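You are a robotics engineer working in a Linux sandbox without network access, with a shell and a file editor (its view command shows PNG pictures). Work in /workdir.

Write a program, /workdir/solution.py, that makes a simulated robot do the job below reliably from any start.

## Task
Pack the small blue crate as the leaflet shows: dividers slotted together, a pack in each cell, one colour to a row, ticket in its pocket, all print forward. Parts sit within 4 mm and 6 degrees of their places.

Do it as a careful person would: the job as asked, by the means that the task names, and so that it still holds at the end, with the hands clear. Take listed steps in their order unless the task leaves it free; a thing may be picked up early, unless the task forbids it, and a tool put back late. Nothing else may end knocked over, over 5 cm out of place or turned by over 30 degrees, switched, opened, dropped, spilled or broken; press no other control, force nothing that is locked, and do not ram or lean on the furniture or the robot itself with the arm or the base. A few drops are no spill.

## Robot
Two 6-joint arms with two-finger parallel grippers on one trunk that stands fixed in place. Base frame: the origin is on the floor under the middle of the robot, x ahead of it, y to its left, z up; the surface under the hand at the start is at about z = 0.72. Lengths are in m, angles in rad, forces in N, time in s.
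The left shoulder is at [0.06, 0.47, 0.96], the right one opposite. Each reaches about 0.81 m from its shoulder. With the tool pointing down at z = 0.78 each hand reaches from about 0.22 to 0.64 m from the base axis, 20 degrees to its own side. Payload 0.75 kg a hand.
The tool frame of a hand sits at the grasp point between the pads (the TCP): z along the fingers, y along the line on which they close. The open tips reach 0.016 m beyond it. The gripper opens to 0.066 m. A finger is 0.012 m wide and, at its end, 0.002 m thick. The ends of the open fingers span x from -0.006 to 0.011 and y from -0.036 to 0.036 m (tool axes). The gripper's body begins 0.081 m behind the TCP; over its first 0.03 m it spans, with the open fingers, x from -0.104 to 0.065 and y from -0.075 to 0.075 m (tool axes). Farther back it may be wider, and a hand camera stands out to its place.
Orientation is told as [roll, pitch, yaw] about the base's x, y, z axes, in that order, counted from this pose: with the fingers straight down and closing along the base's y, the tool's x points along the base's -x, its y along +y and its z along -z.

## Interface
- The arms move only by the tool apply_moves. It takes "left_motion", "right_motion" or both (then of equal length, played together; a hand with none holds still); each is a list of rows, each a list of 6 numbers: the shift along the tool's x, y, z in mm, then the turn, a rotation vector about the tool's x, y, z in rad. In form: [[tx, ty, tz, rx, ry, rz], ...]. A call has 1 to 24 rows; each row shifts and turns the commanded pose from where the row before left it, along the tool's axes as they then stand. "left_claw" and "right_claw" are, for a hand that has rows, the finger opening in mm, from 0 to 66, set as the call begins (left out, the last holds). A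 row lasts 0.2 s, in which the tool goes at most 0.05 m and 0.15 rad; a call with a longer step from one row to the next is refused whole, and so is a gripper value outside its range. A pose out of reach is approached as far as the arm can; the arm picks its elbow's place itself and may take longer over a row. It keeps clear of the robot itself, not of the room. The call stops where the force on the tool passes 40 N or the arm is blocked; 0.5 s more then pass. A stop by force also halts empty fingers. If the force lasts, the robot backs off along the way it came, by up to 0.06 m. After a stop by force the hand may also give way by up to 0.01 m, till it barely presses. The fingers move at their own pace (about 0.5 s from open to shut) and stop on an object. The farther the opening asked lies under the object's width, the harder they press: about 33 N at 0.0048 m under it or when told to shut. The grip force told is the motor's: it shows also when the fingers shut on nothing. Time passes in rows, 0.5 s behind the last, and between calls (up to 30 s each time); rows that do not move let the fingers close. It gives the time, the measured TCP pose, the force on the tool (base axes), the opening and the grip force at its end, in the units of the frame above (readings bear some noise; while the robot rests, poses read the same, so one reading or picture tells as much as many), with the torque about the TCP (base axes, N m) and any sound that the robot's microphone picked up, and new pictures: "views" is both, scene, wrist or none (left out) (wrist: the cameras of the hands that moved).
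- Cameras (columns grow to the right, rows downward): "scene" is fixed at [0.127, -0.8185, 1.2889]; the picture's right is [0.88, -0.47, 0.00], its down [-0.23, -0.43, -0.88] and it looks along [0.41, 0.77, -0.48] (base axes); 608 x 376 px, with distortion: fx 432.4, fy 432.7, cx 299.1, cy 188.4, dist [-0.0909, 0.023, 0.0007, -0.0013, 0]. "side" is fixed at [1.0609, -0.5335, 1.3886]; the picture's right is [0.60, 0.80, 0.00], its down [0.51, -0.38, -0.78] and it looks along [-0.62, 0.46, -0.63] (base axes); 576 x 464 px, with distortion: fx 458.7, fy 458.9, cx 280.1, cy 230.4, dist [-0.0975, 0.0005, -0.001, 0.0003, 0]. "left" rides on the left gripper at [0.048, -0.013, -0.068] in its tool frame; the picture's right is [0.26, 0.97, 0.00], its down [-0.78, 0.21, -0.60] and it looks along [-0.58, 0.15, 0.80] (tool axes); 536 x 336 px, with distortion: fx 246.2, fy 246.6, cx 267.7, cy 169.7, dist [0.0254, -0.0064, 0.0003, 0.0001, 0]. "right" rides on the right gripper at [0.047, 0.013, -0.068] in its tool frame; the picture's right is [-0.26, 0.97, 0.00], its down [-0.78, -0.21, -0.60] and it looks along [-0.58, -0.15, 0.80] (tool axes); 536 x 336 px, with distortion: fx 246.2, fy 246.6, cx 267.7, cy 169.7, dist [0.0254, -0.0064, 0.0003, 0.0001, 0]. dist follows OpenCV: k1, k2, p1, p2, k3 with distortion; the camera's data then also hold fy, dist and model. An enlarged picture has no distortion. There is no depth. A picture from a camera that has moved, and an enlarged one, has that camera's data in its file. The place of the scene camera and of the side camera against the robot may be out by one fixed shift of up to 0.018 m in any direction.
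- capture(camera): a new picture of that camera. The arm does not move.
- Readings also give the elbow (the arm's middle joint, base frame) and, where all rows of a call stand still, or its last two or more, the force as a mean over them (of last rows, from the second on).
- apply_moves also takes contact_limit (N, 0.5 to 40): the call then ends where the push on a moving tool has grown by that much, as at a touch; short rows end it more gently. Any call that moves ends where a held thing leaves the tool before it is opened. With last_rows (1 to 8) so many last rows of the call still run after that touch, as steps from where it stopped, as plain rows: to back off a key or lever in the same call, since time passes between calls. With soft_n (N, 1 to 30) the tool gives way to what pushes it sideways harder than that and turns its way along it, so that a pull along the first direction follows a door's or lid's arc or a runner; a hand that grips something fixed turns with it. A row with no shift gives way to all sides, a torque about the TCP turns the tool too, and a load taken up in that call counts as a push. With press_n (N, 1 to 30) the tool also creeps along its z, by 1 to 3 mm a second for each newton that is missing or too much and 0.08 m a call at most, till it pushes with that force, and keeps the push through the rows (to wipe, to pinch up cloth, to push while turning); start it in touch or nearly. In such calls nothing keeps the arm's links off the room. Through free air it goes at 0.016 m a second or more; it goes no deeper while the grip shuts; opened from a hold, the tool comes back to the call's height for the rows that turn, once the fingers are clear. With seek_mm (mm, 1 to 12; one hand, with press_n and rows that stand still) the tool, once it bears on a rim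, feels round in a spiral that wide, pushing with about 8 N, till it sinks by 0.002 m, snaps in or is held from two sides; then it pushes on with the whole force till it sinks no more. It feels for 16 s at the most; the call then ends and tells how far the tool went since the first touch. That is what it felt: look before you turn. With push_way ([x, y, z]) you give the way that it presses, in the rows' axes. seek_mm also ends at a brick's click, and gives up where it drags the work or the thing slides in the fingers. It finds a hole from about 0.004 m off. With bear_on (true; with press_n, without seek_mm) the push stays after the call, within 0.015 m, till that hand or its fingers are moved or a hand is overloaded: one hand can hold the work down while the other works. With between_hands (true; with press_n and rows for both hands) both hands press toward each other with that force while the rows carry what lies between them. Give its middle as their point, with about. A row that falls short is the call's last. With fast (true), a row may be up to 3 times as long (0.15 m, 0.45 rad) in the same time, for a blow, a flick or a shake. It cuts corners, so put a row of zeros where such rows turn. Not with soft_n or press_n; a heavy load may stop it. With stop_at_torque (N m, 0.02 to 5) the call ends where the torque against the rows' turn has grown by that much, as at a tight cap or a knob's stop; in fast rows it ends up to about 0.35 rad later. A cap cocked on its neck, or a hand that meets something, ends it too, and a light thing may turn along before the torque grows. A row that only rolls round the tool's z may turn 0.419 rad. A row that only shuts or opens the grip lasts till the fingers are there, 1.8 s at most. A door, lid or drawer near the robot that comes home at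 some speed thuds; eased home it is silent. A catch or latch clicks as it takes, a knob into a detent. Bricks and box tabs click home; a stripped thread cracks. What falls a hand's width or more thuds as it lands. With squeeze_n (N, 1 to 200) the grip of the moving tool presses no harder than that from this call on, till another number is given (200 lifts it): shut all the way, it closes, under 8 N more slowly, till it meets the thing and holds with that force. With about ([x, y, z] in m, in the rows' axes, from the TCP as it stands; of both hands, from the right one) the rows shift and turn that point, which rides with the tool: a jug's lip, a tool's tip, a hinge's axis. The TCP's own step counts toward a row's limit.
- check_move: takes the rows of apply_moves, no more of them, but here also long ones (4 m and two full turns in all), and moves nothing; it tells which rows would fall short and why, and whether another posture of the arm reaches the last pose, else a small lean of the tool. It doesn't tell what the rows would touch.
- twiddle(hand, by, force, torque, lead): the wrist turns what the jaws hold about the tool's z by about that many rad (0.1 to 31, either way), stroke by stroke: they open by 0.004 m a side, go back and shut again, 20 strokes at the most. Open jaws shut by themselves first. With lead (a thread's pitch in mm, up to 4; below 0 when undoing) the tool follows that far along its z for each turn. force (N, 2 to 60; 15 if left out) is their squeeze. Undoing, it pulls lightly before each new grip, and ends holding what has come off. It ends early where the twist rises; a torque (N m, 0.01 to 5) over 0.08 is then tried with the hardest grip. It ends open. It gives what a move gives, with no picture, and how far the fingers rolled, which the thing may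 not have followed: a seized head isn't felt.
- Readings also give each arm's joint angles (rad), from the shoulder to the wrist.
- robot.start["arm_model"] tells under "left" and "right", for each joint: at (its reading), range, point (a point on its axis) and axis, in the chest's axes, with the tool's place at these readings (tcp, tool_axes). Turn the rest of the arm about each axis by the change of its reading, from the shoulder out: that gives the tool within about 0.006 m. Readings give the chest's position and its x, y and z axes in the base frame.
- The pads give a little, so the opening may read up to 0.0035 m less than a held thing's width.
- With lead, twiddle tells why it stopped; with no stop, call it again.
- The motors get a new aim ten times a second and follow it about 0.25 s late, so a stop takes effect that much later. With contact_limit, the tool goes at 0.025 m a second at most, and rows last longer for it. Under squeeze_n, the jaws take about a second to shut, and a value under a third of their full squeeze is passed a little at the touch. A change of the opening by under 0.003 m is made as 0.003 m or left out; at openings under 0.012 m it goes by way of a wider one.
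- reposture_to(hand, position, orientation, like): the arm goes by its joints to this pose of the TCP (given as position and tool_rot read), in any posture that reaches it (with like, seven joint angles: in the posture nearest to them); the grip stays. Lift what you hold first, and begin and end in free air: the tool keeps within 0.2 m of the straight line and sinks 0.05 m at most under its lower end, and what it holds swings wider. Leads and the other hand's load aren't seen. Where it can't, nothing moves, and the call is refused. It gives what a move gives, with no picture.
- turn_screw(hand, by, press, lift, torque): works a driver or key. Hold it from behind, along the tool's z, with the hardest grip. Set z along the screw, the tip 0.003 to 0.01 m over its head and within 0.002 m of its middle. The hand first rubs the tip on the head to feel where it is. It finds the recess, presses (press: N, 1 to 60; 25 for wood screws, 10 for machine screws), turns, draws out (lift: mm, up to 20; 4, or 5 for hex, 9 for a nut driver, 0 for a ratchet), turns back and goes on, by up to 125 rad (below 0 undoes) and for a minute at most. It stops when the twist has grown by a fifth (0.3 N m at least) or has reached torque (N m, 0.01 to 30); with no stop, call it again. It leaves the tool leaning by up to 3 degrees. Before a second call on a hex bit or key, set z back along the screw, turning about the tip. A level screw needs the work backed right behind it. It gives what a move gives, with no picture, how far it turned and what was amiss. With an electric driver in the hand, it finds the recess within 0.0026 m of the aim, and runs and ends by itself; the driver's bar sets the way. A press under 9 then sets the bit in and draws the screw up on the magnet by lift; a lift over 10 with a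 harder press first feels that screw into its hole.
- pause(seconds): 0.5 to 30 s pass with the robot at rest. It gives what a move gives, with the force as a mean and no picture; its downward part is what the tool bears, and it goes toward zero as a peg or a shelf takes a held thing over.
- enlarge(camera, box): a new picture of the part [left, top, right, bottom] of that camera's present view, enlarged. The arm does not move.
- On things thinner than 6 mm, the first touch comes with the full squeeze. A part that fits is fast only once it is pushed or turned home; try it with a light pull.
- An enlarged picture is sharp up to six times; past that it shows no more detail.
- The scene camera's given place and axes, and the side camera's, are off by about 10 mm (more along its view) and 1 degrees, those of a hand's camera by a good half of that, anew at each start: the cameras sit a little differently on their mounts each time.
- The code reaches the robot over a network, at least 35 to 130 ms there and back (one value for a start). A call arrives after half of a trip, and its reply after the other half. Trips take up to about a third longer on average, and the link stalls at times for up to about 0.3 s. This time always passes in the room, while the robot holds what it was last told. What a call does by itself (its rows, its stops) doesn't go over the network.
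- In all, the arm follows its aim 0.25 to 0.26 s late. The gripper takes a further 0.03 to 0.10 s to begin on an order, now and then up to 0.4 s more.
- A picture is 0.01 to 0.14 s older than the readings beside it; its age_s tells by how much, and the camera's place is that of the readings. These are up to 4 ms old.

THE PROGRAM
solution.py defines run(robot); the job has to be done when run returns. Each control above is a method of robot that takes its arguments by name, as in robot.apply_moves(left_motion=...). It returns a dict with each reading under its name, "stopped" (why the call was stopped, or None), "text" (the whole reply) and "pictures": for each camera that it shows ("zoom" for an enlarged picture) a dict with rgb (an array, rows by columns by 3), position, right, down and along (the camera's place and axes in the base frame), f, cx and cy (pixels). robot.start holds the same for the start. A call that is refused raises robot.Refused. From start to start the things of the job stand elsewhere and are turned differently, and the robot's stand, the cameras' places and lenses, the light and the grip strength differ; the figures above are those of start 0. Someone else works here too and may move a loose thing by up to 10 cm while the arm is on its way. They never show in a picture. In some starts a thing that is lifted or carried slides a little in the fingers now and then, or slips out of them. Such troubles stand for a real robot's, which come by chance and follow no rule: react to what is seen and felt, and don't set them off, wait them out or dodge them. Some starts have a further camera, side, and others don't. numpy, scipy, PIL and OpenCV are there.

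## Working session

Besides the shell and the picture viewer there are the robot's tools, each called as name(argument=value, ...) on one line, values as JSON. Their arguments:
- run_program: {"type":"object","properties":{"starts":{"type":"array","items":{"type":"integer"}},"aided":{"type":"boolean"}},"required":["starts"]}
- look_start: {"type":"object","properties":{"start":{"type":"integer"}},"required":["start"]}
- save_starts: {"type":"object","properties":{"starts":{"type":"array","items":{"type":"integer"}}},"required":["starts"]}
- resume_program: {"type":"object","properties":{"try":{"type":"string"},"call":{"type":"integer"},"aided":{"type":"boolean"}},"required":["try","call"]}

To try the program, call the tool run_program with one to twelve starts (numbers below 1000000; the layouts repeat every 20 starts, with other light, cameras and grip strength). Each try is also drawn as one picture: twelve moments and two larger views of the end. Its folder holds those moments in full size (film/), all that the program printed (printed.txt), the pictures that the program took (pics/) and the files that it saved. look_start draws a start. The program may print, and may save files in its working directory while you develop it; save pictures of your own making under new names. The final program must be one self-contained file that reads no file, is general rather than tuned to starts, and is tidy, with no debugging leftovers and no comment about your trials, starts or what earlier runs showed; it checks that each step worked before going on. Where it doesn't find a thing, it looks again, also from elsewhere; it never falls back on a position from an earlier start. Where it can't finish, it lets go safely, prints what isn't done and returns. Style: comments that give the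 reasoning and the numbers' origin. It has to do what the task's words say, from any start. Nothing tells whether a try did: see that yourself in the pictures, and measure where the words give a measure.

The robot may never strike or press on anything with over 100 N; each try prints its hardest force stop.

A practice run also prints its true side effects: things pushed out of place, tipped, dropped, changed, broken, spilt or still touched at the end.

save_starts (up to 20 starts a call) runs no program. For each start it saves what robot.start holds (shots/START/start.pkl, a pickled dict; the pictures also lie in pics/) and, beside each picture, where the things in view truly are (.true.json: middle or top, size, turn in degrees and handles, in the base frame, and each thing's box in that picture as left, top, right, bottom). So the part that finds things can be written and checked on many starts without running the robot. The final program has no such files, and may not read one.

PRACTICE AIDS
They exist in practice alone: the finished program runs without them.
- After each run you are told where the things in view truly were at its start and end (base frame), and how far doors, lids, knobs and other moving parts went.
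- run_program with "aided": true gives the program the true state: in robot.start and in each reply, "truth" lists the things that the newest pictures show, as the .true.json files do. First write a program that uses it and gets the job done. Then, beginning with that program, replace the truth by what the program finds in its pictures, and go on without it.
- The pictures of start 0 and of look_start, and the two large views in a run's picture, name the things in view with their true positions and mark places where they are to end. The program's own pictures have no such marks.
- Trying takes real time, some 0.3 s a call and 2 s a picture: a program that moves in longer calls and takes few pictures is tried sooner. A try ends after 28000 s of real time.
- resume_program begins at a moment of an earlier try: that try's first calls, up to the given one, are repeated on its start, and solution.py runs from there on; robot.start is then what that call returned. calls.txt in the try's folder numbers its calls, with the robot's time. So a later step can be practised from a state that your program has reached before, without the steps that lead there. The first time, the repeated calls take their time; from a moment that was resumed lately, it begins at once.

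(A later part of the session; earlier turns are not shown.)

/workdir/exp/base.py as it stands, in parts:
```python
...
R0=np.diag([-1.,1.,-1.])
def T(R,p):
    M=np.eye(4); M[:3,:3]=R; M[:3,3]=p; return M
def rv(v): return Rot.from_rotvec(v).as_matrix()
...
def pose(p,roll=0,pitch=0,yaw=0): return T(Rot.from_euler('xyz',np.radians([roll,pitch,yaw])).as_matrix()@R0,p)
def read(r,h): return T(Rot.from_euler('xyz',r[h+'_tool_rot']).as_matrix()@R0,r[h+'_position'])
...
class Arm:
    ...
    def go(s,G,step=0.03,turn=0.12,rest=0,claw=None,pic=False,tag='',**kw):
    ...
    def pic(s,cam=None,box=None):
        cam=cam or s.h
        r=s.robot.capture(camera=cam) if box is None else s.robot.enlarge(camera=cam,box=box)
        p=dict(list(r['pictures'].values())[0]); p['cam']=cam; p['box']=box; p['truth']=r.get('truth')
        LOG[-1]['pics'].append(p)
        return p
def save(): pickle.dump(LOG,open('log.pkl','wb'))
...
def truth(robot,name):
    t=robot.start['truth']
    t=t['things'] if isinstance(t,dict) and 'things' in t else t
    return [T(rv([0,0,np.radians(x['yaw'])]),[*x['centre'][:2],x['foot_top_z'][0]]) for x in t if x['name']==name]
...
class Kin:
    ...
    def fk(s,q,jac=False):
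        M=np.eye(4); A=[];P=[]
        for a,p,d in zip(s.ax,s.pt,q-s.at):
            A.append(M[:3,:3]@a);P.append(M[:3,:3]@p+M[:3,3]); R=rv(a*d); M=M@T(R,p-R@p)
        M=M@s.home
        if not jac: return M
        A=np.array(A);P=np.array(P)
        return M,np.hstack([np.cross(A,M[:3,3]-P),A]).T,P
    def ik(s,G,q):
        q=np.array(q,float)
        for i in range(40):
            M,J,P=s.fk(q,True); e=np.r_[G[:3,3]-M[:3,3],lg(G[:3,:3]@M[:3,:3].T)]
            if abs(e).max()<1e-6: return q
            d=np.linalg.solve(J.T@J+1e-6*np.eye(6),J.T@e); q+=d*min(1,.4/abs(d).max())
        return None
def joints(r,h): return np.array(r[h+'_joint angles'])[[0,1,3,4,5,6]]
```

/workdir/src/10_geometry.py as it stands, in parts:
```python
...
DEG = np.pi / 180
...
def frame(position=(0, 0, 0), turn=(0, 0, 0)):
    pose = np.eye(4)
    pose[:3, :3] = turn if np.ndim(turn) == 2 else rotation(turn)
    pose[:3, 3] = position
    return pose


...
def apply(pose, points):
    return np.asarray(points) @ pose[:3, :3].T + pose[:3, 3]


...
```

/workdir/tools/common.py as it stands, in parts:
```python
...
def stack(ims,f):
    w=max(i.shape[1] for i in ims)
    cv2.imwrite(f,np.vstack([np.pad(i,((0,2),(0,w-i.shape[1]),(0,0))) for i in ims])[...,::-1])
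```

```bash
cd /workdir && cat > tools/m10.py <<'E'
exec(open('exp/base.py').read())
np.set_printoptions(precision=2,suppress=True,linewidth=170)
for s in [1,4,9,10,12,16]:
  st=pickle.load(open(f'shots/{s}/start.pkl','rb'))
  K={h:Kin(st,h) for h in('left','right')}
  L=pickle.load(open(f'runs/006_start{s}/log.pkl','rb'))
  E={'left':[],'right':[]}
  for e in L[1:]:
    h=e['h'];k=K[h];M=read(e['r'],h);q=k.ik(M,joints(e['r'],h));qc=k.ik(e['cmd'],q)
    if abs(M[1,3])>.45: print(s,h[0],q,np.round((q-qc)*1000))
    if e['tag']=='look': E[h].append((q-qc)*1000)
  for h in E: print('   ',h[0],np.min(E[h],0).round(),np.max(E[h],0).round())
E
python3 tools/m10.py
```

```text
1 l [-0.12 -0.37  1.99  0.01  1.53 -0.12] [ 5. 12. -0.  9. -8.  4.]
1 r [-0.14 -0.38  1.99  0.01  1.54 -0.14] [-12.   6.  -1.  14.  -1. -16.]
1 l [-0.12 -0.38  1.99  0.01  1.54 -0.13] [ 3.  7. -0. 10. -1. -1.]
    l [ -5. -11. -17. -24.  -9.  -4.] [13. 36. 19. -6. 11. 23.]
    r [ -9. -18. -13.  -7.  -4. -12.] [ 6. 26. 12. 10. 15. 15.]
4 l [-0.13 -0.37  1.99  0.01  1.54 -0.13] [-4. 16. -3. 12. -0. -6.]
4 r [-0.14 -0.38  1.99  0.01  1.53 -0.14] [-12.   9.  -2.  14.  -4. -19.]
4 l [-0.13 -0.38  2.    0.02  1.53 -0.13] [-3. 10.  3. 15. -6. -4.]
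    l [ -5. -12.  -9. -17.  -6. -11.] [ 7. 36. 12.  1. 14.  9.]
    r [ -5. -15. -22.  -4.  -6. -10.] [ 4. 34. 15.  6. 12. 12.]
9 l [-0.13 -0.39  1.99  0.01  1.54 -0.13] [ -5.  -0.   1.   9.   6. -10.]
9 r [-0.14 -0.38  2.    0.02  1.53 -0.14] [-15.   9.   6.  15. -10. -17.]
9 l [-0.13 -0.37  1.99  0.01  1.53 -0.13] [-5. 15. -4. 13. -4. -8.]
    l [ -6. -21. -13. -12. -16.  -7.] [ 8. 33. 34. -1. 11. 10.]
    r [-13. -28. -15.  -8. -16. -14.] [12. 26. 28. 10.  9. 10.]
10 l [-0.12 -0.37  2.    0.    1.53 -0.12] [ 9. 19. 10.  2. -4.  5.]
10 r [-0.14 -0.38  2.    0.02  1.53 -0.14] [-16.   2.  10.  21. -10. -17.]
10 l [-0.12 -0.37  1.99  0.01  1.53 -0.13] [ 0. 11. -3.  7. -6. -2.]
    l [ -3.  -9. -13. -16.  -3.  -4.] [ 6. 41. 11. -1.  8. 11.]
    r [ -5. -23.  -6.  -7. -12.  -6.] [ 5. 27. 21.  8.  8.  8.]
12 l [-0.12 -0.38  2.    0.01  1.53 -0.12] [ 5.  4.  3.  7. -4.  3.]
12 r [-0.13 -0.38  2.01  0.02  1.52 -0.14] [ -7.   1.  15.  21. -13. -11.]
12 l [-0.13 -0.39  2.    0.01  1.53 -0.14] [ -5.  -1.   4.   7.  -2. -10.]
    l [ -1. -19. -11. -20. -15.  -3.] [10. 38. 33. -9.  8. 11.]
    r [ -4. -25.  -9. -14. -18.  -7.] [ 9. 26. 20.  1.  8. 16.]
16 l [-0.13 -0.38  1.99  0.    1.54 -0.13] [-2. 10. -3.  3.  4. -5.]
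16 r [-0.13 -0.37  1.99  0.02  1.54 -0.14] [ -7.  14.  -0.  19.  -0. -13.]
16 l [-0.11 -0.38  2.    0.    1.53 -0.12] [11.  5.  4.  1. -5.  8.]
    l [ -2. -11. -13. -27. -10.  -4.] [14. 35. 20. -9. 10. 19.]
    r [ -7. -18. -12.  -7. -11. -11.] [ 7. 30. 14. 13. 12.  7.]
```

```bash
cd /workdir && cat > exp/e4.py <<'E'
def run(robot):
    h='right'; A=Arm(robot,h); A.cmd[:3,:3]=R0; K=Kin(robot.start,h)
    L=Arm(robot,'left'); L.go(pose([0.3,0.5,1.05]))
    for p in([0.42,-0.08,0.90],[0.38,-0.3,0.88]):
        A.go(pose(p),tag='go'); q0=K.ik(A.cmd,joints(A.r,h))
        for i in range(4): A.go(A.cmd,tag='wait')
        for a in [60]*4+[62,64,66,68,70,70,60,50,40,35,30,25,20,15,10,8,6,4,2,0,0,0,20,30,40,45,50,55,60,30,30]:
            A.go(K.fk(q0+(a-30)/1000*np.array([.5,1,-1,.5,.5,.5])),tag=str(a))
    save()
E
cat exp/base.py exp/e4.py | sed 's/^        print(tag.*/        if s.r["stopped"]: print(s.r["stopped"])/' > solution.py
cat > tools/m11.py <<'E'
exec(open('exp/base.py').read())
import glob
np.set_printoptions(precision=1,suppress=True,linewidth=170)
run=sorted(glob.glob('runs/*'))[-1]; s=run.split('start')[1]
st=pickle.load(open(f'shots/{s}/start.pkl','rb')); k=Kin(st,'right'); h='right'
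for e in pickle.load(open(run+'/log.pkl','rb'))[1:]:
    M=read(e['r'],h);q=k.ik(M,joints(e['r'],h));qc=k.ik(e['cmd'],q)
    if e['tag']=='go': q0=qc
    print('%4s'%e['tag'],' '.join('%5.1f'%x for x in (q-q0)*1000),'|',' '.join('%5.1f'%x for x in (qc-q)*1000))
E
```

```text
(no output)
```

run_program(starts=[4], aided=true)

```text
start 4: the program ran to its end; ended at 66 s after 81 calls; force stops 0; side effects: none; picture: runs/007_start4/film.png
truly, at the start (base frame, m): small crate middle [0.428, -0.103, 0.764], turned -86.0 degrees; long divider middle [0.442, -0.318, 0.765], turned -2.0 degrees; short divider middle [0.438, -0.398, 0.765], turned -2.0 degrees; long divider middle [0.44, -0.358, 0.765], turned -2.0 degrees; short divider middle [0.437, -0.438, 0.765], turned -2.0 degrees; order ticket middle [0.435, -0.479, 0.766], turned -2.0 degrees; garlic pack middle [0.392, 0.241, 0.794], turned -83.0 degrees; garlic pack middle [0.484, 0.146, 0.794], turned -82.0 degrees; garlic pack middle [0.299, 0.336, 0.794], turned -85.0 degrees; salted pack middle [0.454, 0.358, 0.794], turned -79.0 degrees; salted pack middle [0.329, 0.124, 0.794], turned -80.0 degrees; salted pack middle [0.376, 0.347, 0.794], turned -82.0 degrees; chilli pack middle [0.314, 0.23, 0.794], turned -79.0 degrees; chilli pack middle [0.407, 0.135, 0.794], turned -85.0 degrees; chilli pack middle [0.469, 0.252, 0.794], turned -80.0 degrees; flavour tray middle [0.392, 0.241, 0.727], turned -82.0 degrees
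truly, at the end (base frame, m): small crate middle [0.428, -0.103, 0.764], turned -86.0 degrees; long divider middle [0.442, -0.318, 0.765], turned -2.0 degrees; short divider middle [0.438, -0.398, 0.765], turned -2.0 degrees; long divider middle [0.44, -0.358, 0.765], turned -2.0 degrees; short divider middle [0.437, -0.438, 0.765], turned -2.0 degrees; order ticket middle [0.435, -0.479, 0.766], turned -2.0 degrees; garlic pack middle [0.392, 0.241, 0.794], turned -83.0 degrees; garlic pack middle [0.484, 0.146, 0.794], turned -82.0 degrees; garlic pack middle [0.299, 0.336, 0.794], turned -85.0 degrees; salted pack middle [0.454, 0.358, 0.794], turned -79.0 degrees; salted pack middle [0.329, 0.124, 0.794], turned -80.0 degrees; salted pack middle [0.376, 0.347, 0.794], turned -82.0 degrees; chilli pack middle [0.314, 0.23, 0.794], turned -79.0 degrees; chilli pack middle [0.407, 0.135, 0.794], turned -85.0 degrees; chilli pack middle [0.469, 0.252, 0.794], turned -80.0 degrees; divider stand middle [0.438, -0.398, 0.734], turned -92.0 degrees
```

```bash
cd /workdir; python3 tools/m11.py
```

```text
  go   2.6  -0.5  -5.1  -0.1  19.0   2.6 |  -2.6   0.5   5.1   0.1 -19.0  -2.6
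wait   3.0   2.3  -9.8  -0.9  18.9   3.1 |  -3.0  -2.3   9.8   0.9 -18.9  -3.1
wait   3.0   2.8 -11.1  -0.9  19.6   3.1 |  -3.0  -2.8  11.1   0.9 -19.6  -3.1
wait   2.7   3.3 -12.3  -0.9  20.4   2.8 |  -2.7  -3.3  12.3   0.9 -20.4  -2.8
wait   2.7   3.8 -13.6  -0.9  21.1   2.8 |  -2.7  -3.8  13.6   0.9 -21.1  -2.8
  60  13.0  24.9 -25.1   8.4  23.8  11.4 |   2.0   5.1  -4.9   6.6  -8.8   3.6
  60  12.9  27.9 -30.6  11.3  26.2  10.9 |   2.1   2.1   0.6   3.7 -11.2   4.1
  60  13.0  28.8 -32.5  11.3  27.2  11.0 |   2.0   1.2   2.5   3.7 -12.2   4.0
  60  13.2  29.0 -33.2  11.3  27.7  11.2 |   1.8   1.0   3.2   3.7 -12.7   3.8
  62  13.9  29.9 -33.9  11.3  27.5  11.9 |   2.1   2.1   1.9   4.7 -11.5   4.1
  64  14.6  30.7 -33.9  11.3  26.7  10.6 |   2.4   3.3  -0.1   5.7  -9.7   6.4
  66  15.1  31.3 -35.3  11.3  27.6  11.1 |   2.9   4.7  -0.7   6.7  -9.6   6.9
  68  16.3  32.0 -35.6  11.3  27.1  12.3 |   2.7   6.0  -2.4   7.7  -8.1   6.7
  70  18.5  38.1 -40.0  13.8  28.7  16.1 |   1.5   1.9  -0.0   6.2  -8.7   3.9
  70  18.5  39.9 -43.5  15.3  31.8  15.8 |   1.5   0.1   3.5   4.7 -11.8   4.2
  60  17.2  38.5 -41.0  15.2  30.6  14.5 |  -2.2  -8.5  11.0  -0.2 -15.6   0.5
  50  11.1  38.7 -42.3  14.5  34.0  10.6 |  -1.1 -18.7  22.3  -4.5 -24.0  -0.6
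  40   8.0  38.2 -31.8   8.1  26.5   8.4 |  -3.0 -28.2  21.8  -3.1 -21.5  -3.4
  35   4.2  37.3 -28.5   8.7  24.8   4.4 |  -1.7 -32.3  23.5  -6.2 -22.3  -1.9
  30   3.0  37.3 -18.3   0.3  19.2   4.5 |  -3.0 -37.3  18.3  -0.3 -19.2  -4.5
  25   0.6  38.0 -18.2  -1.2  19.8   2.4 |  -3.1 -43.0  23.2  -1.3 -22.3  -4.9
  20  -2.5  35.9 -16.9  -2.8  20.8  -2.4 |  -2.5 -45.9  26.9  -2.2 -25.8  -2.6
  15  -3.8  27.9  -7.6  -5.1  16.0  -1.1 |  -3.7 -42.9  22.6  -2.4 -23.5  -6.4
  10  -8.2  16.5   5.9  -5.7   6.8 -12.3 |  -1.8 -36.5  14.1  -4.3 -16.8   2.3
   8  -8.1  16.3   6.6  -6.4   7.0 -12.0 |  -2.9 -38.3  15.4  -4.6 -18.0   1.0
   6 -10.4  13.5   8.2  -5.8   7.5 -14.5 |  -1.6 -37.5  15.8  -6.2 -19.5   2.5
   4 -10.5  13.7   7.8 -10.9   7.0 -15.6 |  -2.5 -39.7  18.2  -2.1 -20.0   2.6
   2 -11.6  11.3  11.9 -12.3   4.0 -15.4 |  -2.4 -39.3  16.1  -1.7 -18.0   1.4
   0 -13.1  11.8   9.9 -12.3   5.5 -14.9 |  -1.9 -41.8  20.1  -2.7 -20.5  -0.1
   0 -13.2  11.3  10.1 -12.3   5.8 -15.0 |  -1.8 -41.3  19.9  -2.7 -20.8  -0.0
   0 -13.3  10.9  10.3 -12.3   6.1 -15.1 |  -1.7 -40.9  19.7  -2.7 -21.1   0.1
  20  -8.4   9.4   4.7  -7.9  14.4 -12.1 |   3.4 -19.4   5.3   2.9 -19.4   7.1
  30  -1.8  10.3  -2.8  -7.8  16.8  -5.5 |   1.8 -10.3   2.8   7.8 -16.8   5.5
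  40   2.3  10.9 -15.9   0.9  24.7   4.1 |   2.7  -0.9   5.9   4.1 -19.7   0.9
  45   5.0  15.1 -20.8   3.8  25.2   6.3 |   2.5  -0.1   5.8   3.7 -17.7   1.2
  50   6.7  18.8 -24.0   5.3  26.2   5.7 |   3.3   1.2   4.0   4.7 -16.2   4.3
  55   9.2  23.2 -28.6   9.0  26.9   7.6 |   3.3   1.8   3.6   3.5 -14.4   4.9
  60  12.3  27.5 -32.6  12.7  28.5  10.1 |   2.7   2.5   2.6   2.3 -13.5   4.9
  30   2.8  29.0 -16.9   1.3  17.6   4.3 |  -2.8 -29.0  16.9  -1.3 -17.6  -4.3
  30   2.9  29.2 -15.5  -0.1  17.5   3.7 |  -2.9 -29.2  15.5   0.1 -17.5  -3.7
  go   3.6  19.9 -16.8   1.4  22.3   4.7 |  -3.6 -19.9  16.8  -1.4 -22.3  -4.7
wait   2.8  18.3 -14.9   1.4  22.0   3.9 |  -2.8 -18.3  14.9  -1.4 -22.0  -3.9
wait   2.5  17.8 -14.1   1.4  21.8   3.6 |  -2.5 -17.8  14.1  -1.4 -21.8  -3.6
wait   2.6  17.6 -13.8   1.4  21.6   3.7 |  -2.6 -17.6  13.8  -1.4 -21.6  -3.7
wait   2.5  17.2 -13.2   1.4  21.5   3.6 |  -2.5 -17.2  13.2  -1.4 -21.5  -3.6
  60  10.5  19.4 -30.4  12.8  34.7  12.8 |   4.5  10.6   0.4   2.2 -19.7   2.2
  60  12.4  19.0 -30.9  12.7  35.7  12.6 |   2.6  11.0   0.9   2.3 -20.7   2.4
  60  12.3  19.4 -31.9  12.7  36.3  12.6 |   2.7  10.6   1.9   2.3 -21.3   2.4
  60  11.7  19.2 -32.0  14.8  35.6  10.9 |   3.3  10.8   2.0   0.2 -20.6   4.1
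  62  12.9  21.5 -34.6  12.8  36.8  13.1 |   3.1  10.5   2.6   3.2 -20.8   2.9
  64  13.3  22.4 -35.9  12.8  37.2  13.6 |   3.7  11.6   1.9   4.2 -20.2   3.4
  66  14.3  25.7 -39.6  13.9  39.3  14.0 |   3.7  10.3   3.6   4.1 -21.3   4.0
  68  17.7  25.1 -38.7  12.9  37.3  17.9 |   1.3  12.9   0.7   6.1 -18.3   1.1
  70  17.7  28.7 -39.6  15.2  38.0  16.7 |   2.3  11.3  -0.4   4.8 -18.0   3.3
  70  18.3  29.2 -40.7  15.2  38.7  17.3 |   1.7  10.8   0.7   4.8 -18.7   2.7
  60  14.4  28.5 -39.7  17.1  37.5  11.4 |   0.6   1.5   9.7  -2.1 -22.5   3.6
  50   9.9  28.8 -36.6  17.0  34.1   7.8 |   0.1  -8.8  16.6  -7.0 -24.1   2.2
  40   6.9  28.8 -26.1   9.6  27.1   3.7 |  -1.9 -18.8  16.1  -4.6 -22.1   1.3
  35   5.0  27.3 -22.7   8.0  27.0   2.5 |  -2.5 -22.3  17.7  -5.5 -24.5   0.0
  30   0.3  22.7 -21.1   9.3  28.2  -2.8 |  -0.3 -22.7  21.1  -9.3 -28.2   2.8
  25  -0.9  11.7  -9.6   1.1  18.9  -3.6 |  -1.6 -16.7  14.6  -3.6 -21.4   1.1
  20  -3.7   9.8  -8.4   1.0  19.7  -4.4 |  -1.3 -19.8  18.4  -6.0 -24.7  -0.6
  15  -7.9   4.2  -1.5   2.3  16.5 -16.2 |   0.4 -19.2  16.5  -9.8 -24.0   8.7
  10 -10.6   1.1   2.9   2.3  15.2 -18.9 |   0.6 -21.1  17.1 -12.3 -25.2   8.9
   8 -14.7   0.8   2.5   2.2  15.9 -23.0 |   3.7 -22.8  19.5 -13.2 -26.9  12.0
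   6 -13.1  -2.2   6.1 -11.6  12.3 -13.8 |   1.1 -21.8  17.9  -0.4 -24.3   1.8
   4 -13.2  -2.7   6.5 -11.6  12.4 -14.0 |   0.2 -23.3  19.5  -1.4 -25.4   1.0
   2 -13.0  -6.4   9.0 -12.1  12.7 -13.4 |  -1.0 -21.6  19.0  -1.9 -26.7  -0.6
   0 -13.3  -6.3   8.8 -11.6  13.6 -14.1 |  -1.7 -23.7  21.2  -3.4 -28.6  -0.9
   0 -13.3  -6.7   9.8 -11.6  13.1 -14.1 |  -1.7 -23.3  20.2  -3.4 -28.1  -0.9
   0 -13.4  -7.1  10.4 -11.6  12.9 -14.2 |  -1.6 -22.9  19.6  -3.4 -27.9  -0.8
  20  -6.7  -7.2  10.9  -9.4  11.6  -9.6 |   1.7  -2.8  -0.9   4.4 -16.6   4.6
  30  -5.8  -7.8   2.5   2.8  14.2 -11.3 |   5.8   7.8  -2.5  -2.8 -14.2  11.3
  40   0.2   0.4 -13.2   5.6  26.1  -4.8 |   4.8   9.6   3.2  -0.6 -21.1   9.8
  45   5.0   3.7 -15.6   6.8  27.0  -2.6 |   2.5  11.3   0.6   0.7 -19.5  10.1
  50   7.2   7.9 -20.1   7.9  29.0  -0.0 |   2.8  12.1   0.1   2.1 -19.0  10.0
  55   8.3  16.8 -28.1  11.4  33.4   5.2 |   4.2   8.2   3.1   1.1 -20.9   7.3
  60  12.9  18.6 -30.4  11.5  33.8   8.8 |   2.1  11.4   0.4   3.5 -18.8   6.2
  30   1.4  19.0 -16.2   3.5  21.8   4.4 |  -1.4 -19.0  16.2  -3.5 -21.8  -4.4
  30   1.0  18.6 -14.5   4.1  21.3   3.6 |  -1.0 -18.6  14.5  -4.1 -21.3  -3.6
```

```bash
cd /workdir && cat > exp/e5.py <<'E'
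def run(robot):
    h='right'; A=Arm(robot,h); A.cmd[:3,:3]=R0; K=Kin(robot.start,h)
    L=Arm(robot,'left'); L.go(pose([0.3,0.5,1.05]))
    C=truth(robot,'small crate')[0]@T(np.eye(3),[0,.0045,0])
    g=pose([0.0,-0.0805,0.079],yaw=180)
    up=lambda z:T(np.eye(3),[0,0,z])
    A.go(up(.08)@C@g,claw=50); A.go(C@g,pic=True); A.go(C@g,claw=0,rest=4,pic=True)
    A.go(up(.012)@C@g)
    C2=C.copy(); C2[0,3]-=.11
    A.go(up(.012)@C2@g,step=.008,pic=True); A.pic('side'); print([t for t in A.robot.capture(camera='side')['truth'] if 'crate' in t['name']])
    C3=C2@T(rv([0,0,-.7]),[0,0.03,0])
    A.go(up(.012)@C3@g,step=.008,turn=.05,pic=True); print([t for t in A.robot.capture(camera='side')['truth'] if 'crate' in t['name']])
    A.go(up(.05)@C3@g,step=.008,pic=True); print([t for t in A.robot.capture(camera='side')['truth'] if 'crate' in t['name']])
    A.go(up(.0)@C3@g,step=.008)
    A.go(A.cmd,claw=40,rest=3); A.go(up(.15)@A.cmd)
    print(robot.check_move(right_motion=[[-300,0,0,0,0,0]])['text'])
    A.pic('side')
E
cat exp/base.py exp/e5.py > solution.py
```

```text
(no output)
```

run_program(starts=[0], aided=true)

```text
start 0: the program ran to its end; ended at 24 s after 22 calls; force stops 0; side effects: none; picture: runs/008_start0/film.png
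truly, at the start (base frame, m): small crate middle [0.526, -0.099, 0.764], turned -92.0 degrees; long divider middle [0.517, -0.31, 0.765], turned 8.0 degrees; short divider middle [0.528, -0.389, 0.765], turned 8.0 degrees; long divider middle [0.522, -0.349, 0.765], turned 8.0 degrees; short divider middle [0.533, -0.429, 0.765], turned 8.0 degrees; order ticket middle [0.539, -0.469, 0.766], turned 8.0 degrees; garlic pack middle [0.439, 0.251, 0.794], turned -78.0 degrees; garlic pack middle [0.54, 0.165, 0.794], turned -76.0 degrees; garlic pack middle [0.338, 0.336, 0.794], turned -79.0 degrees; salted pack middle [0.49, 0.373, 0.794], turned -73.0 degrees; salted pack middle [0.388, 0.128, 0.794], turned -75.0 degrees; salted pack middle [0.414, 0.355, 0.794], turned -76.0 degrees; chilli pack middle [0.363, 0.232, 0.794], turned -73.0 degrees; chilli pack middle [0.464, 0.147, 0.794], turned -79.0 degrees; chilli pack middle [0.515, 0.269, 0.794], turned -75.0 degrees; flavour tray middle [0.439, 0.251, 0.727], turned -76.0 degrees
truly, at the end (base frame, m): small crate middle [0.451, -0.102, 0.764], turned -134.0 degrees; long divider middle [0.517, -0.31, 0.765], turned 8.0 degrees; short divider middle [0.528, -0.389, 0.765], turned 8.0 degrees; long divider middle [0.522, -0.349, 0.765], turned 8.0 degrees; short divider middle [0.533, -0.429, 0.765], turned 8.0 degrees; order ticket middle [0.539, -0.469, 0.766], turned 8.0 degrees; garlic pack middle [0.439, 0.251, 0.794], turned -78.0 degrees; garlic pack middle [0.54, 0.165, 0.794], turned -76.0 degrees; garlic pack middle [0.338, 0.336, 0.794], turned -79.0 degrees; salted pack middle [0.49, 0.373, 0.794], turned -73.0 degrees; salted pack middle [0.388, 0.128, 0.794], turned -75.0 degrees;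 salted pack middle [0.414, 0.355, 0.794], turned -76.0 degrees; chilli pack middle [0.363, 0.232, 0.794], turned -73.0 degrees; chilli pack middle [0.464, 0.147, 0.794], turned -79.0 degrees; chilli pack middle [0.515, 0.269, 0.794], turned -75.0 degrees; flavour tray middle [0.439, 0.251, 0.727], turned -76.0 degrees
truly, parts that move: bench scale tare button slides from 0 (shut) to 2 (open) mm: -0 at the start, -0 to -0 on the way, -0 at the end
 left t 2.8 cmd [0.3  0.5  1.05] err mm [ 5.4 -1.5 -2. ] deg [-0.52  0.29 -0.11] F [5.0, 0.2, 1.9] w 0.066 0.0 None
 right t 6.0 cmd [ 0.45   -0.0963  0.879 ] err mm [-2.8 -0.8  0.2] deg [-0.5   0.53 -0.28] F [-7.8, -6.7, -1.3] w 0.0499 0.1 None
 right t 7.1 cmd [ 0.45   -0.0963  0.799 ] err mm [0.3 2.  8.9] deg [-0.11  0.18 -0.22] F [1.6, 1.2, 2.0] w 0.0499 0.1 None
 right t 9.0 cmd [ 0.45   -0.0963  0.799 ] err mm [-0.1  2.   7.9] deg [0.01 0.23 0.58] F [0.5, 0.0, 6.4] w 0.0084 33.3 None
 right t 9.8 cmd [ 0.45   -0.0963  0.811 ] err mm [-1.5  0.3 -3.8] deg [-0.5   0.64  0.69] F [-0.1, 1.0, -0.1] w 0.0084 32.2 None
 right t 13.2 cmd [ 0.34   -0.0963  0.811 ] err mm [ 2.6 -3.7 -4.2] deg [-0.9   0.55 -0.63] F [8.1, 8.2, 0.5] w 0.0084 32.7 None
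[{'name': 'small crate', 'centre': [0.421, -0.111, 0.764], 'size': [0.292, 0.178, 0.088], 'yaw': -95.0, 'tilt': 0, 'foot_top_z': [0.72, 0.808]}]
 right t 16.8 cmd [ 0.3908 -0.0462  0.811 ] err mm [-5.1 -1.5  0.7] deg [-0.39  0.34  1.38] F [-6.7, -8.2, 0.0] w 0.0077 32.7 None
[{'name': 'small crate', 'centre': [0.449, -0.104, 0.767], 'size': [0.292, 0.178, 0.088], 'yaw': -132.0, 'tilt': 2, 'foot_top_z': [0.72, 0.813]}]
 right t 18.5 cmd [ 0.3908 -0.0462  0.849 ] err mm [ -8.2  -7.7 -26.6] deg [-2.69  2.41  0.64] F [-0.8, -0.1, -6.4] w 0.0077 33.3 None
[{'name': 'small crate', 'centre': [0.443, -0.111, 0.776], 'size': [0.292, 0.178, 0.088], 'yaw': -133.0, 'tilt': 4, 'foot_top_z': [0.721, 0.831]}]
 right t 20.6 cmd [ 0.3908 -0.0462  0.799 ] err mm [-2.8  1.8  9.3] deg [0.24 0.01 0.29] F [0.7, 2.9, 3.3] w 0.0079 32.5 None
 right t 22.2 cmd [ 0.3908 -0.0462  0.799 ] err mm [-3.4  1.   5.5] deg [0.03 0.29 0.29] F [-1.7, -2.0, 0.9] w 0.0398 0.0 None
 right t 23.9 cmd [ 0.3908 -0.0462  0.949 ] err mm [ -3.9  -1.2 -22.5] deg [-2.25  1.87  0.3 ] F [-0.7, -0.7, -2.9] w 0.0398 0.0 None
right hand would fall short: row 1 (row 1: the arm is stretched; short by 0.264 m and 0.0 rad; no clear posture reaches the last pose from here)
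```

```bash
cd /workdir && cat > tools/reach.py <<'E'
from proto import *
import glob
def things(s):
    th={}
    for f in glob.glob(f'shots/{s}/pics/*.true.json'):
        for t in json.load(open(f))['things']: th[(t['name'],tuple(t['centre']))]=t
    return list(th.values())
SH={'l':np.array([.06,.47,.96]),'r':np.array([.06,-.47,.96])}
def dist(h,p,yaw,z,tilt,off=0):
    u=np.stack([np.cos(yaw),np.sin(yaw)],-1); best=9
    for t in np.linspace(-tilt,tilt,7):
        w=p+u*(.2*np.sin(t*DEG)+off*t/max(tilt,1e-9))-SH[h][:2]; best=np.minimum(best,np.sqrt((w**2).sum(-1)+(z+.2*np.cos(t*DEG)-.96)**2))
    return best
L=.592
for s in range(20):
    th=things(s); c=[t for t in th if t['name']=='small crate'][0]; tr=[t for t in th if t['name']=='flavour tray'][0]
    yaw=c['yaw']*DEG; line='%2d %s %4d tray %s '%(s,c['centre'][:2],c['yaw'],tr['centre'][:2])
    for dx in(0,-.04,-.10):
        C=frame([c['centre'][0]+dx,c['centre'][1],0],[0,0,yaw])@frame([0,.0045,0]); P=lambda x,y:apply(C,[x,y,0])[:2]
        cells=''
        for y in(.051,0,-.051):
            for x in(-.092,0,.092):
                l,r=[dist(h,P(x,y),yaw,.97,28)<L for h in'lr']; cells+='B' if l and r else 'L' if l else 'r' if r else '.'
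            cells+=' '
        dv=''.join('r' if dist('r',P(x,y),yaw+a,.885,25,o)<L else '.' for x,y,a,o in[(0,.0255,0,.02),(0,-.0255,0,.02),(-.046,0,np.pi/2,0),(.046,0,np.pi/2,0),(0,-.088,0,0)])
        line+=' | '+cells+dv
    print(line, sum(dist('r',np.array(t['centre'][:2]),t['yaw']*DEG,.97,28)<L for t in th if 'pack' in t['name']))
E
python3 tools/reach.py
```

```text
 0 [0.526, -0.099]  -92 tray [0.439, 0.251]  | ..r .rr rrr rrrrr | .rr .rr Brr rrrrr | rrr Brr Brr rrrrr 0
 1 [0.419, -0.106]   -9 tray [0.396, 0.26]  | Brr rrr rrr rrrrr | BBr Brr rrr rrrrr | BBr Brr rrr rrrrr 0
 2 [0.424, -0.075]  -25 tray [0.394, 0.276]  | LL. Brr Brr rrrrr | BB. BBr Brr rrrrr | BBr BBr Brr rrrrr 0
 3 [0.553, 0.045]  -83 tray [0.481, 0.4]  | ... L.. LL. ..... | L.. LL. LLr ....r | LL. LLr LBB .r.rr 0
 4 [0.428, -0.103]  -86 tray [0.392, 0.241]  | Brr Brr Brr rrrrr | Brr Brr BBr rrrrr | Brr BBr BBr rrrrr 0
 5 [0.471, -0.201]    4 tray [0.438, 0.184]  | rrr rrr rrr rrrrr | rrr rrr rrr rrrrr | rrr rrr rrr rrrrr 1
 6 [0.413, -0.009]  -86 tray [0.344, 0.326]  | LBr LBr BBr rrrrr | LBr BBr BBB rrrrr | BBr BBB BBB rrrrr 0
 7 [0.414, -0.116]   18 tray [0.392, 0.239]  | rrr rrr rrr rrrrr | rrr rrr rrr rrrrr | rrr rrr rrr rrrrr 0
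 8 [0.469, -0.1]  -89 tray [0.393, 0.237]  | .rr rrr Brr rrrrr | .rr Brr Brr rrrrr | Brr Brr BBr rrrrr 0
 9 [0.381, -0.146]  166 tray [0.344, 0.226]  | rrr rrr rrB rrrrr | rrr rrr rrB rrrrr | rrr rrr rrB rrrrr 1
10 [0.381, 0.025]   16 tray [0.347, 0.413]  | BLL BBL rrr rrrrr | BBL BBL BBr rrrrr | BBL BBB BBB rrrrr 0
11 [0.469, 0.04]  -82 tray [0.438, 0.385]  | LL. LLr LBr .r.rr | LLr LLr LBB .r.rr | LLB LBB LBB rr.rr 0
12 [0.348, -0.026] -174 tray [0.336, 0.302]  | rrr rBB LBB rrrrr | rrr BBB BBB rrrrr | rrr BBB BBB rrrrr 0
13 [0.418, -0.087] -163 tray [0.397, 0.309]  | rrr rrr rrr rrrrr | rrr rrr rrr rrrrr | rrr rrr rBr rrrrr 0
14 [0.403, -0.053]  -85 tray [0.344, 0.276]  | Lrr BBr BBr rrrrr | BBr BBr BBr rrrrr | BBr BBr BBB rrrrr 0
15 [0.446, -0.06]  177 tray [0.394, 0.276]  | rrr rrB .rB rrrr. | rrr rrB .BB rrrrr | rrr rrB rBB rrrrr 0
16 [0.361, -0.01]  -83 tray [0.343, 0.329]  | LBr BBr BBB rrrrr | LBr BBB BBB rrrrr | BBB BBB BBB rrrrr 0
17 [0.364, -0.132]   -7 tray [0.343, 0.248]  | Brr rrr rrr rrrrr | Brr rrr rrr rrrrr | BBr rrr rrr rrrrr 1
18 [0.409, 0.029]    8 tray [0.394, 0.326]  | BLL BBL Br. rrr.r | BLL BBL BBr rrrrr | BBL BBB BBB rrrrr 0
19 [0.424, 0.014] -177 tray [0.399, 0.399]  | .rB .BB LLB rrrr. | rrB .BB LLB rrrr. | rBB BBB LBB rrrr. 0
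```

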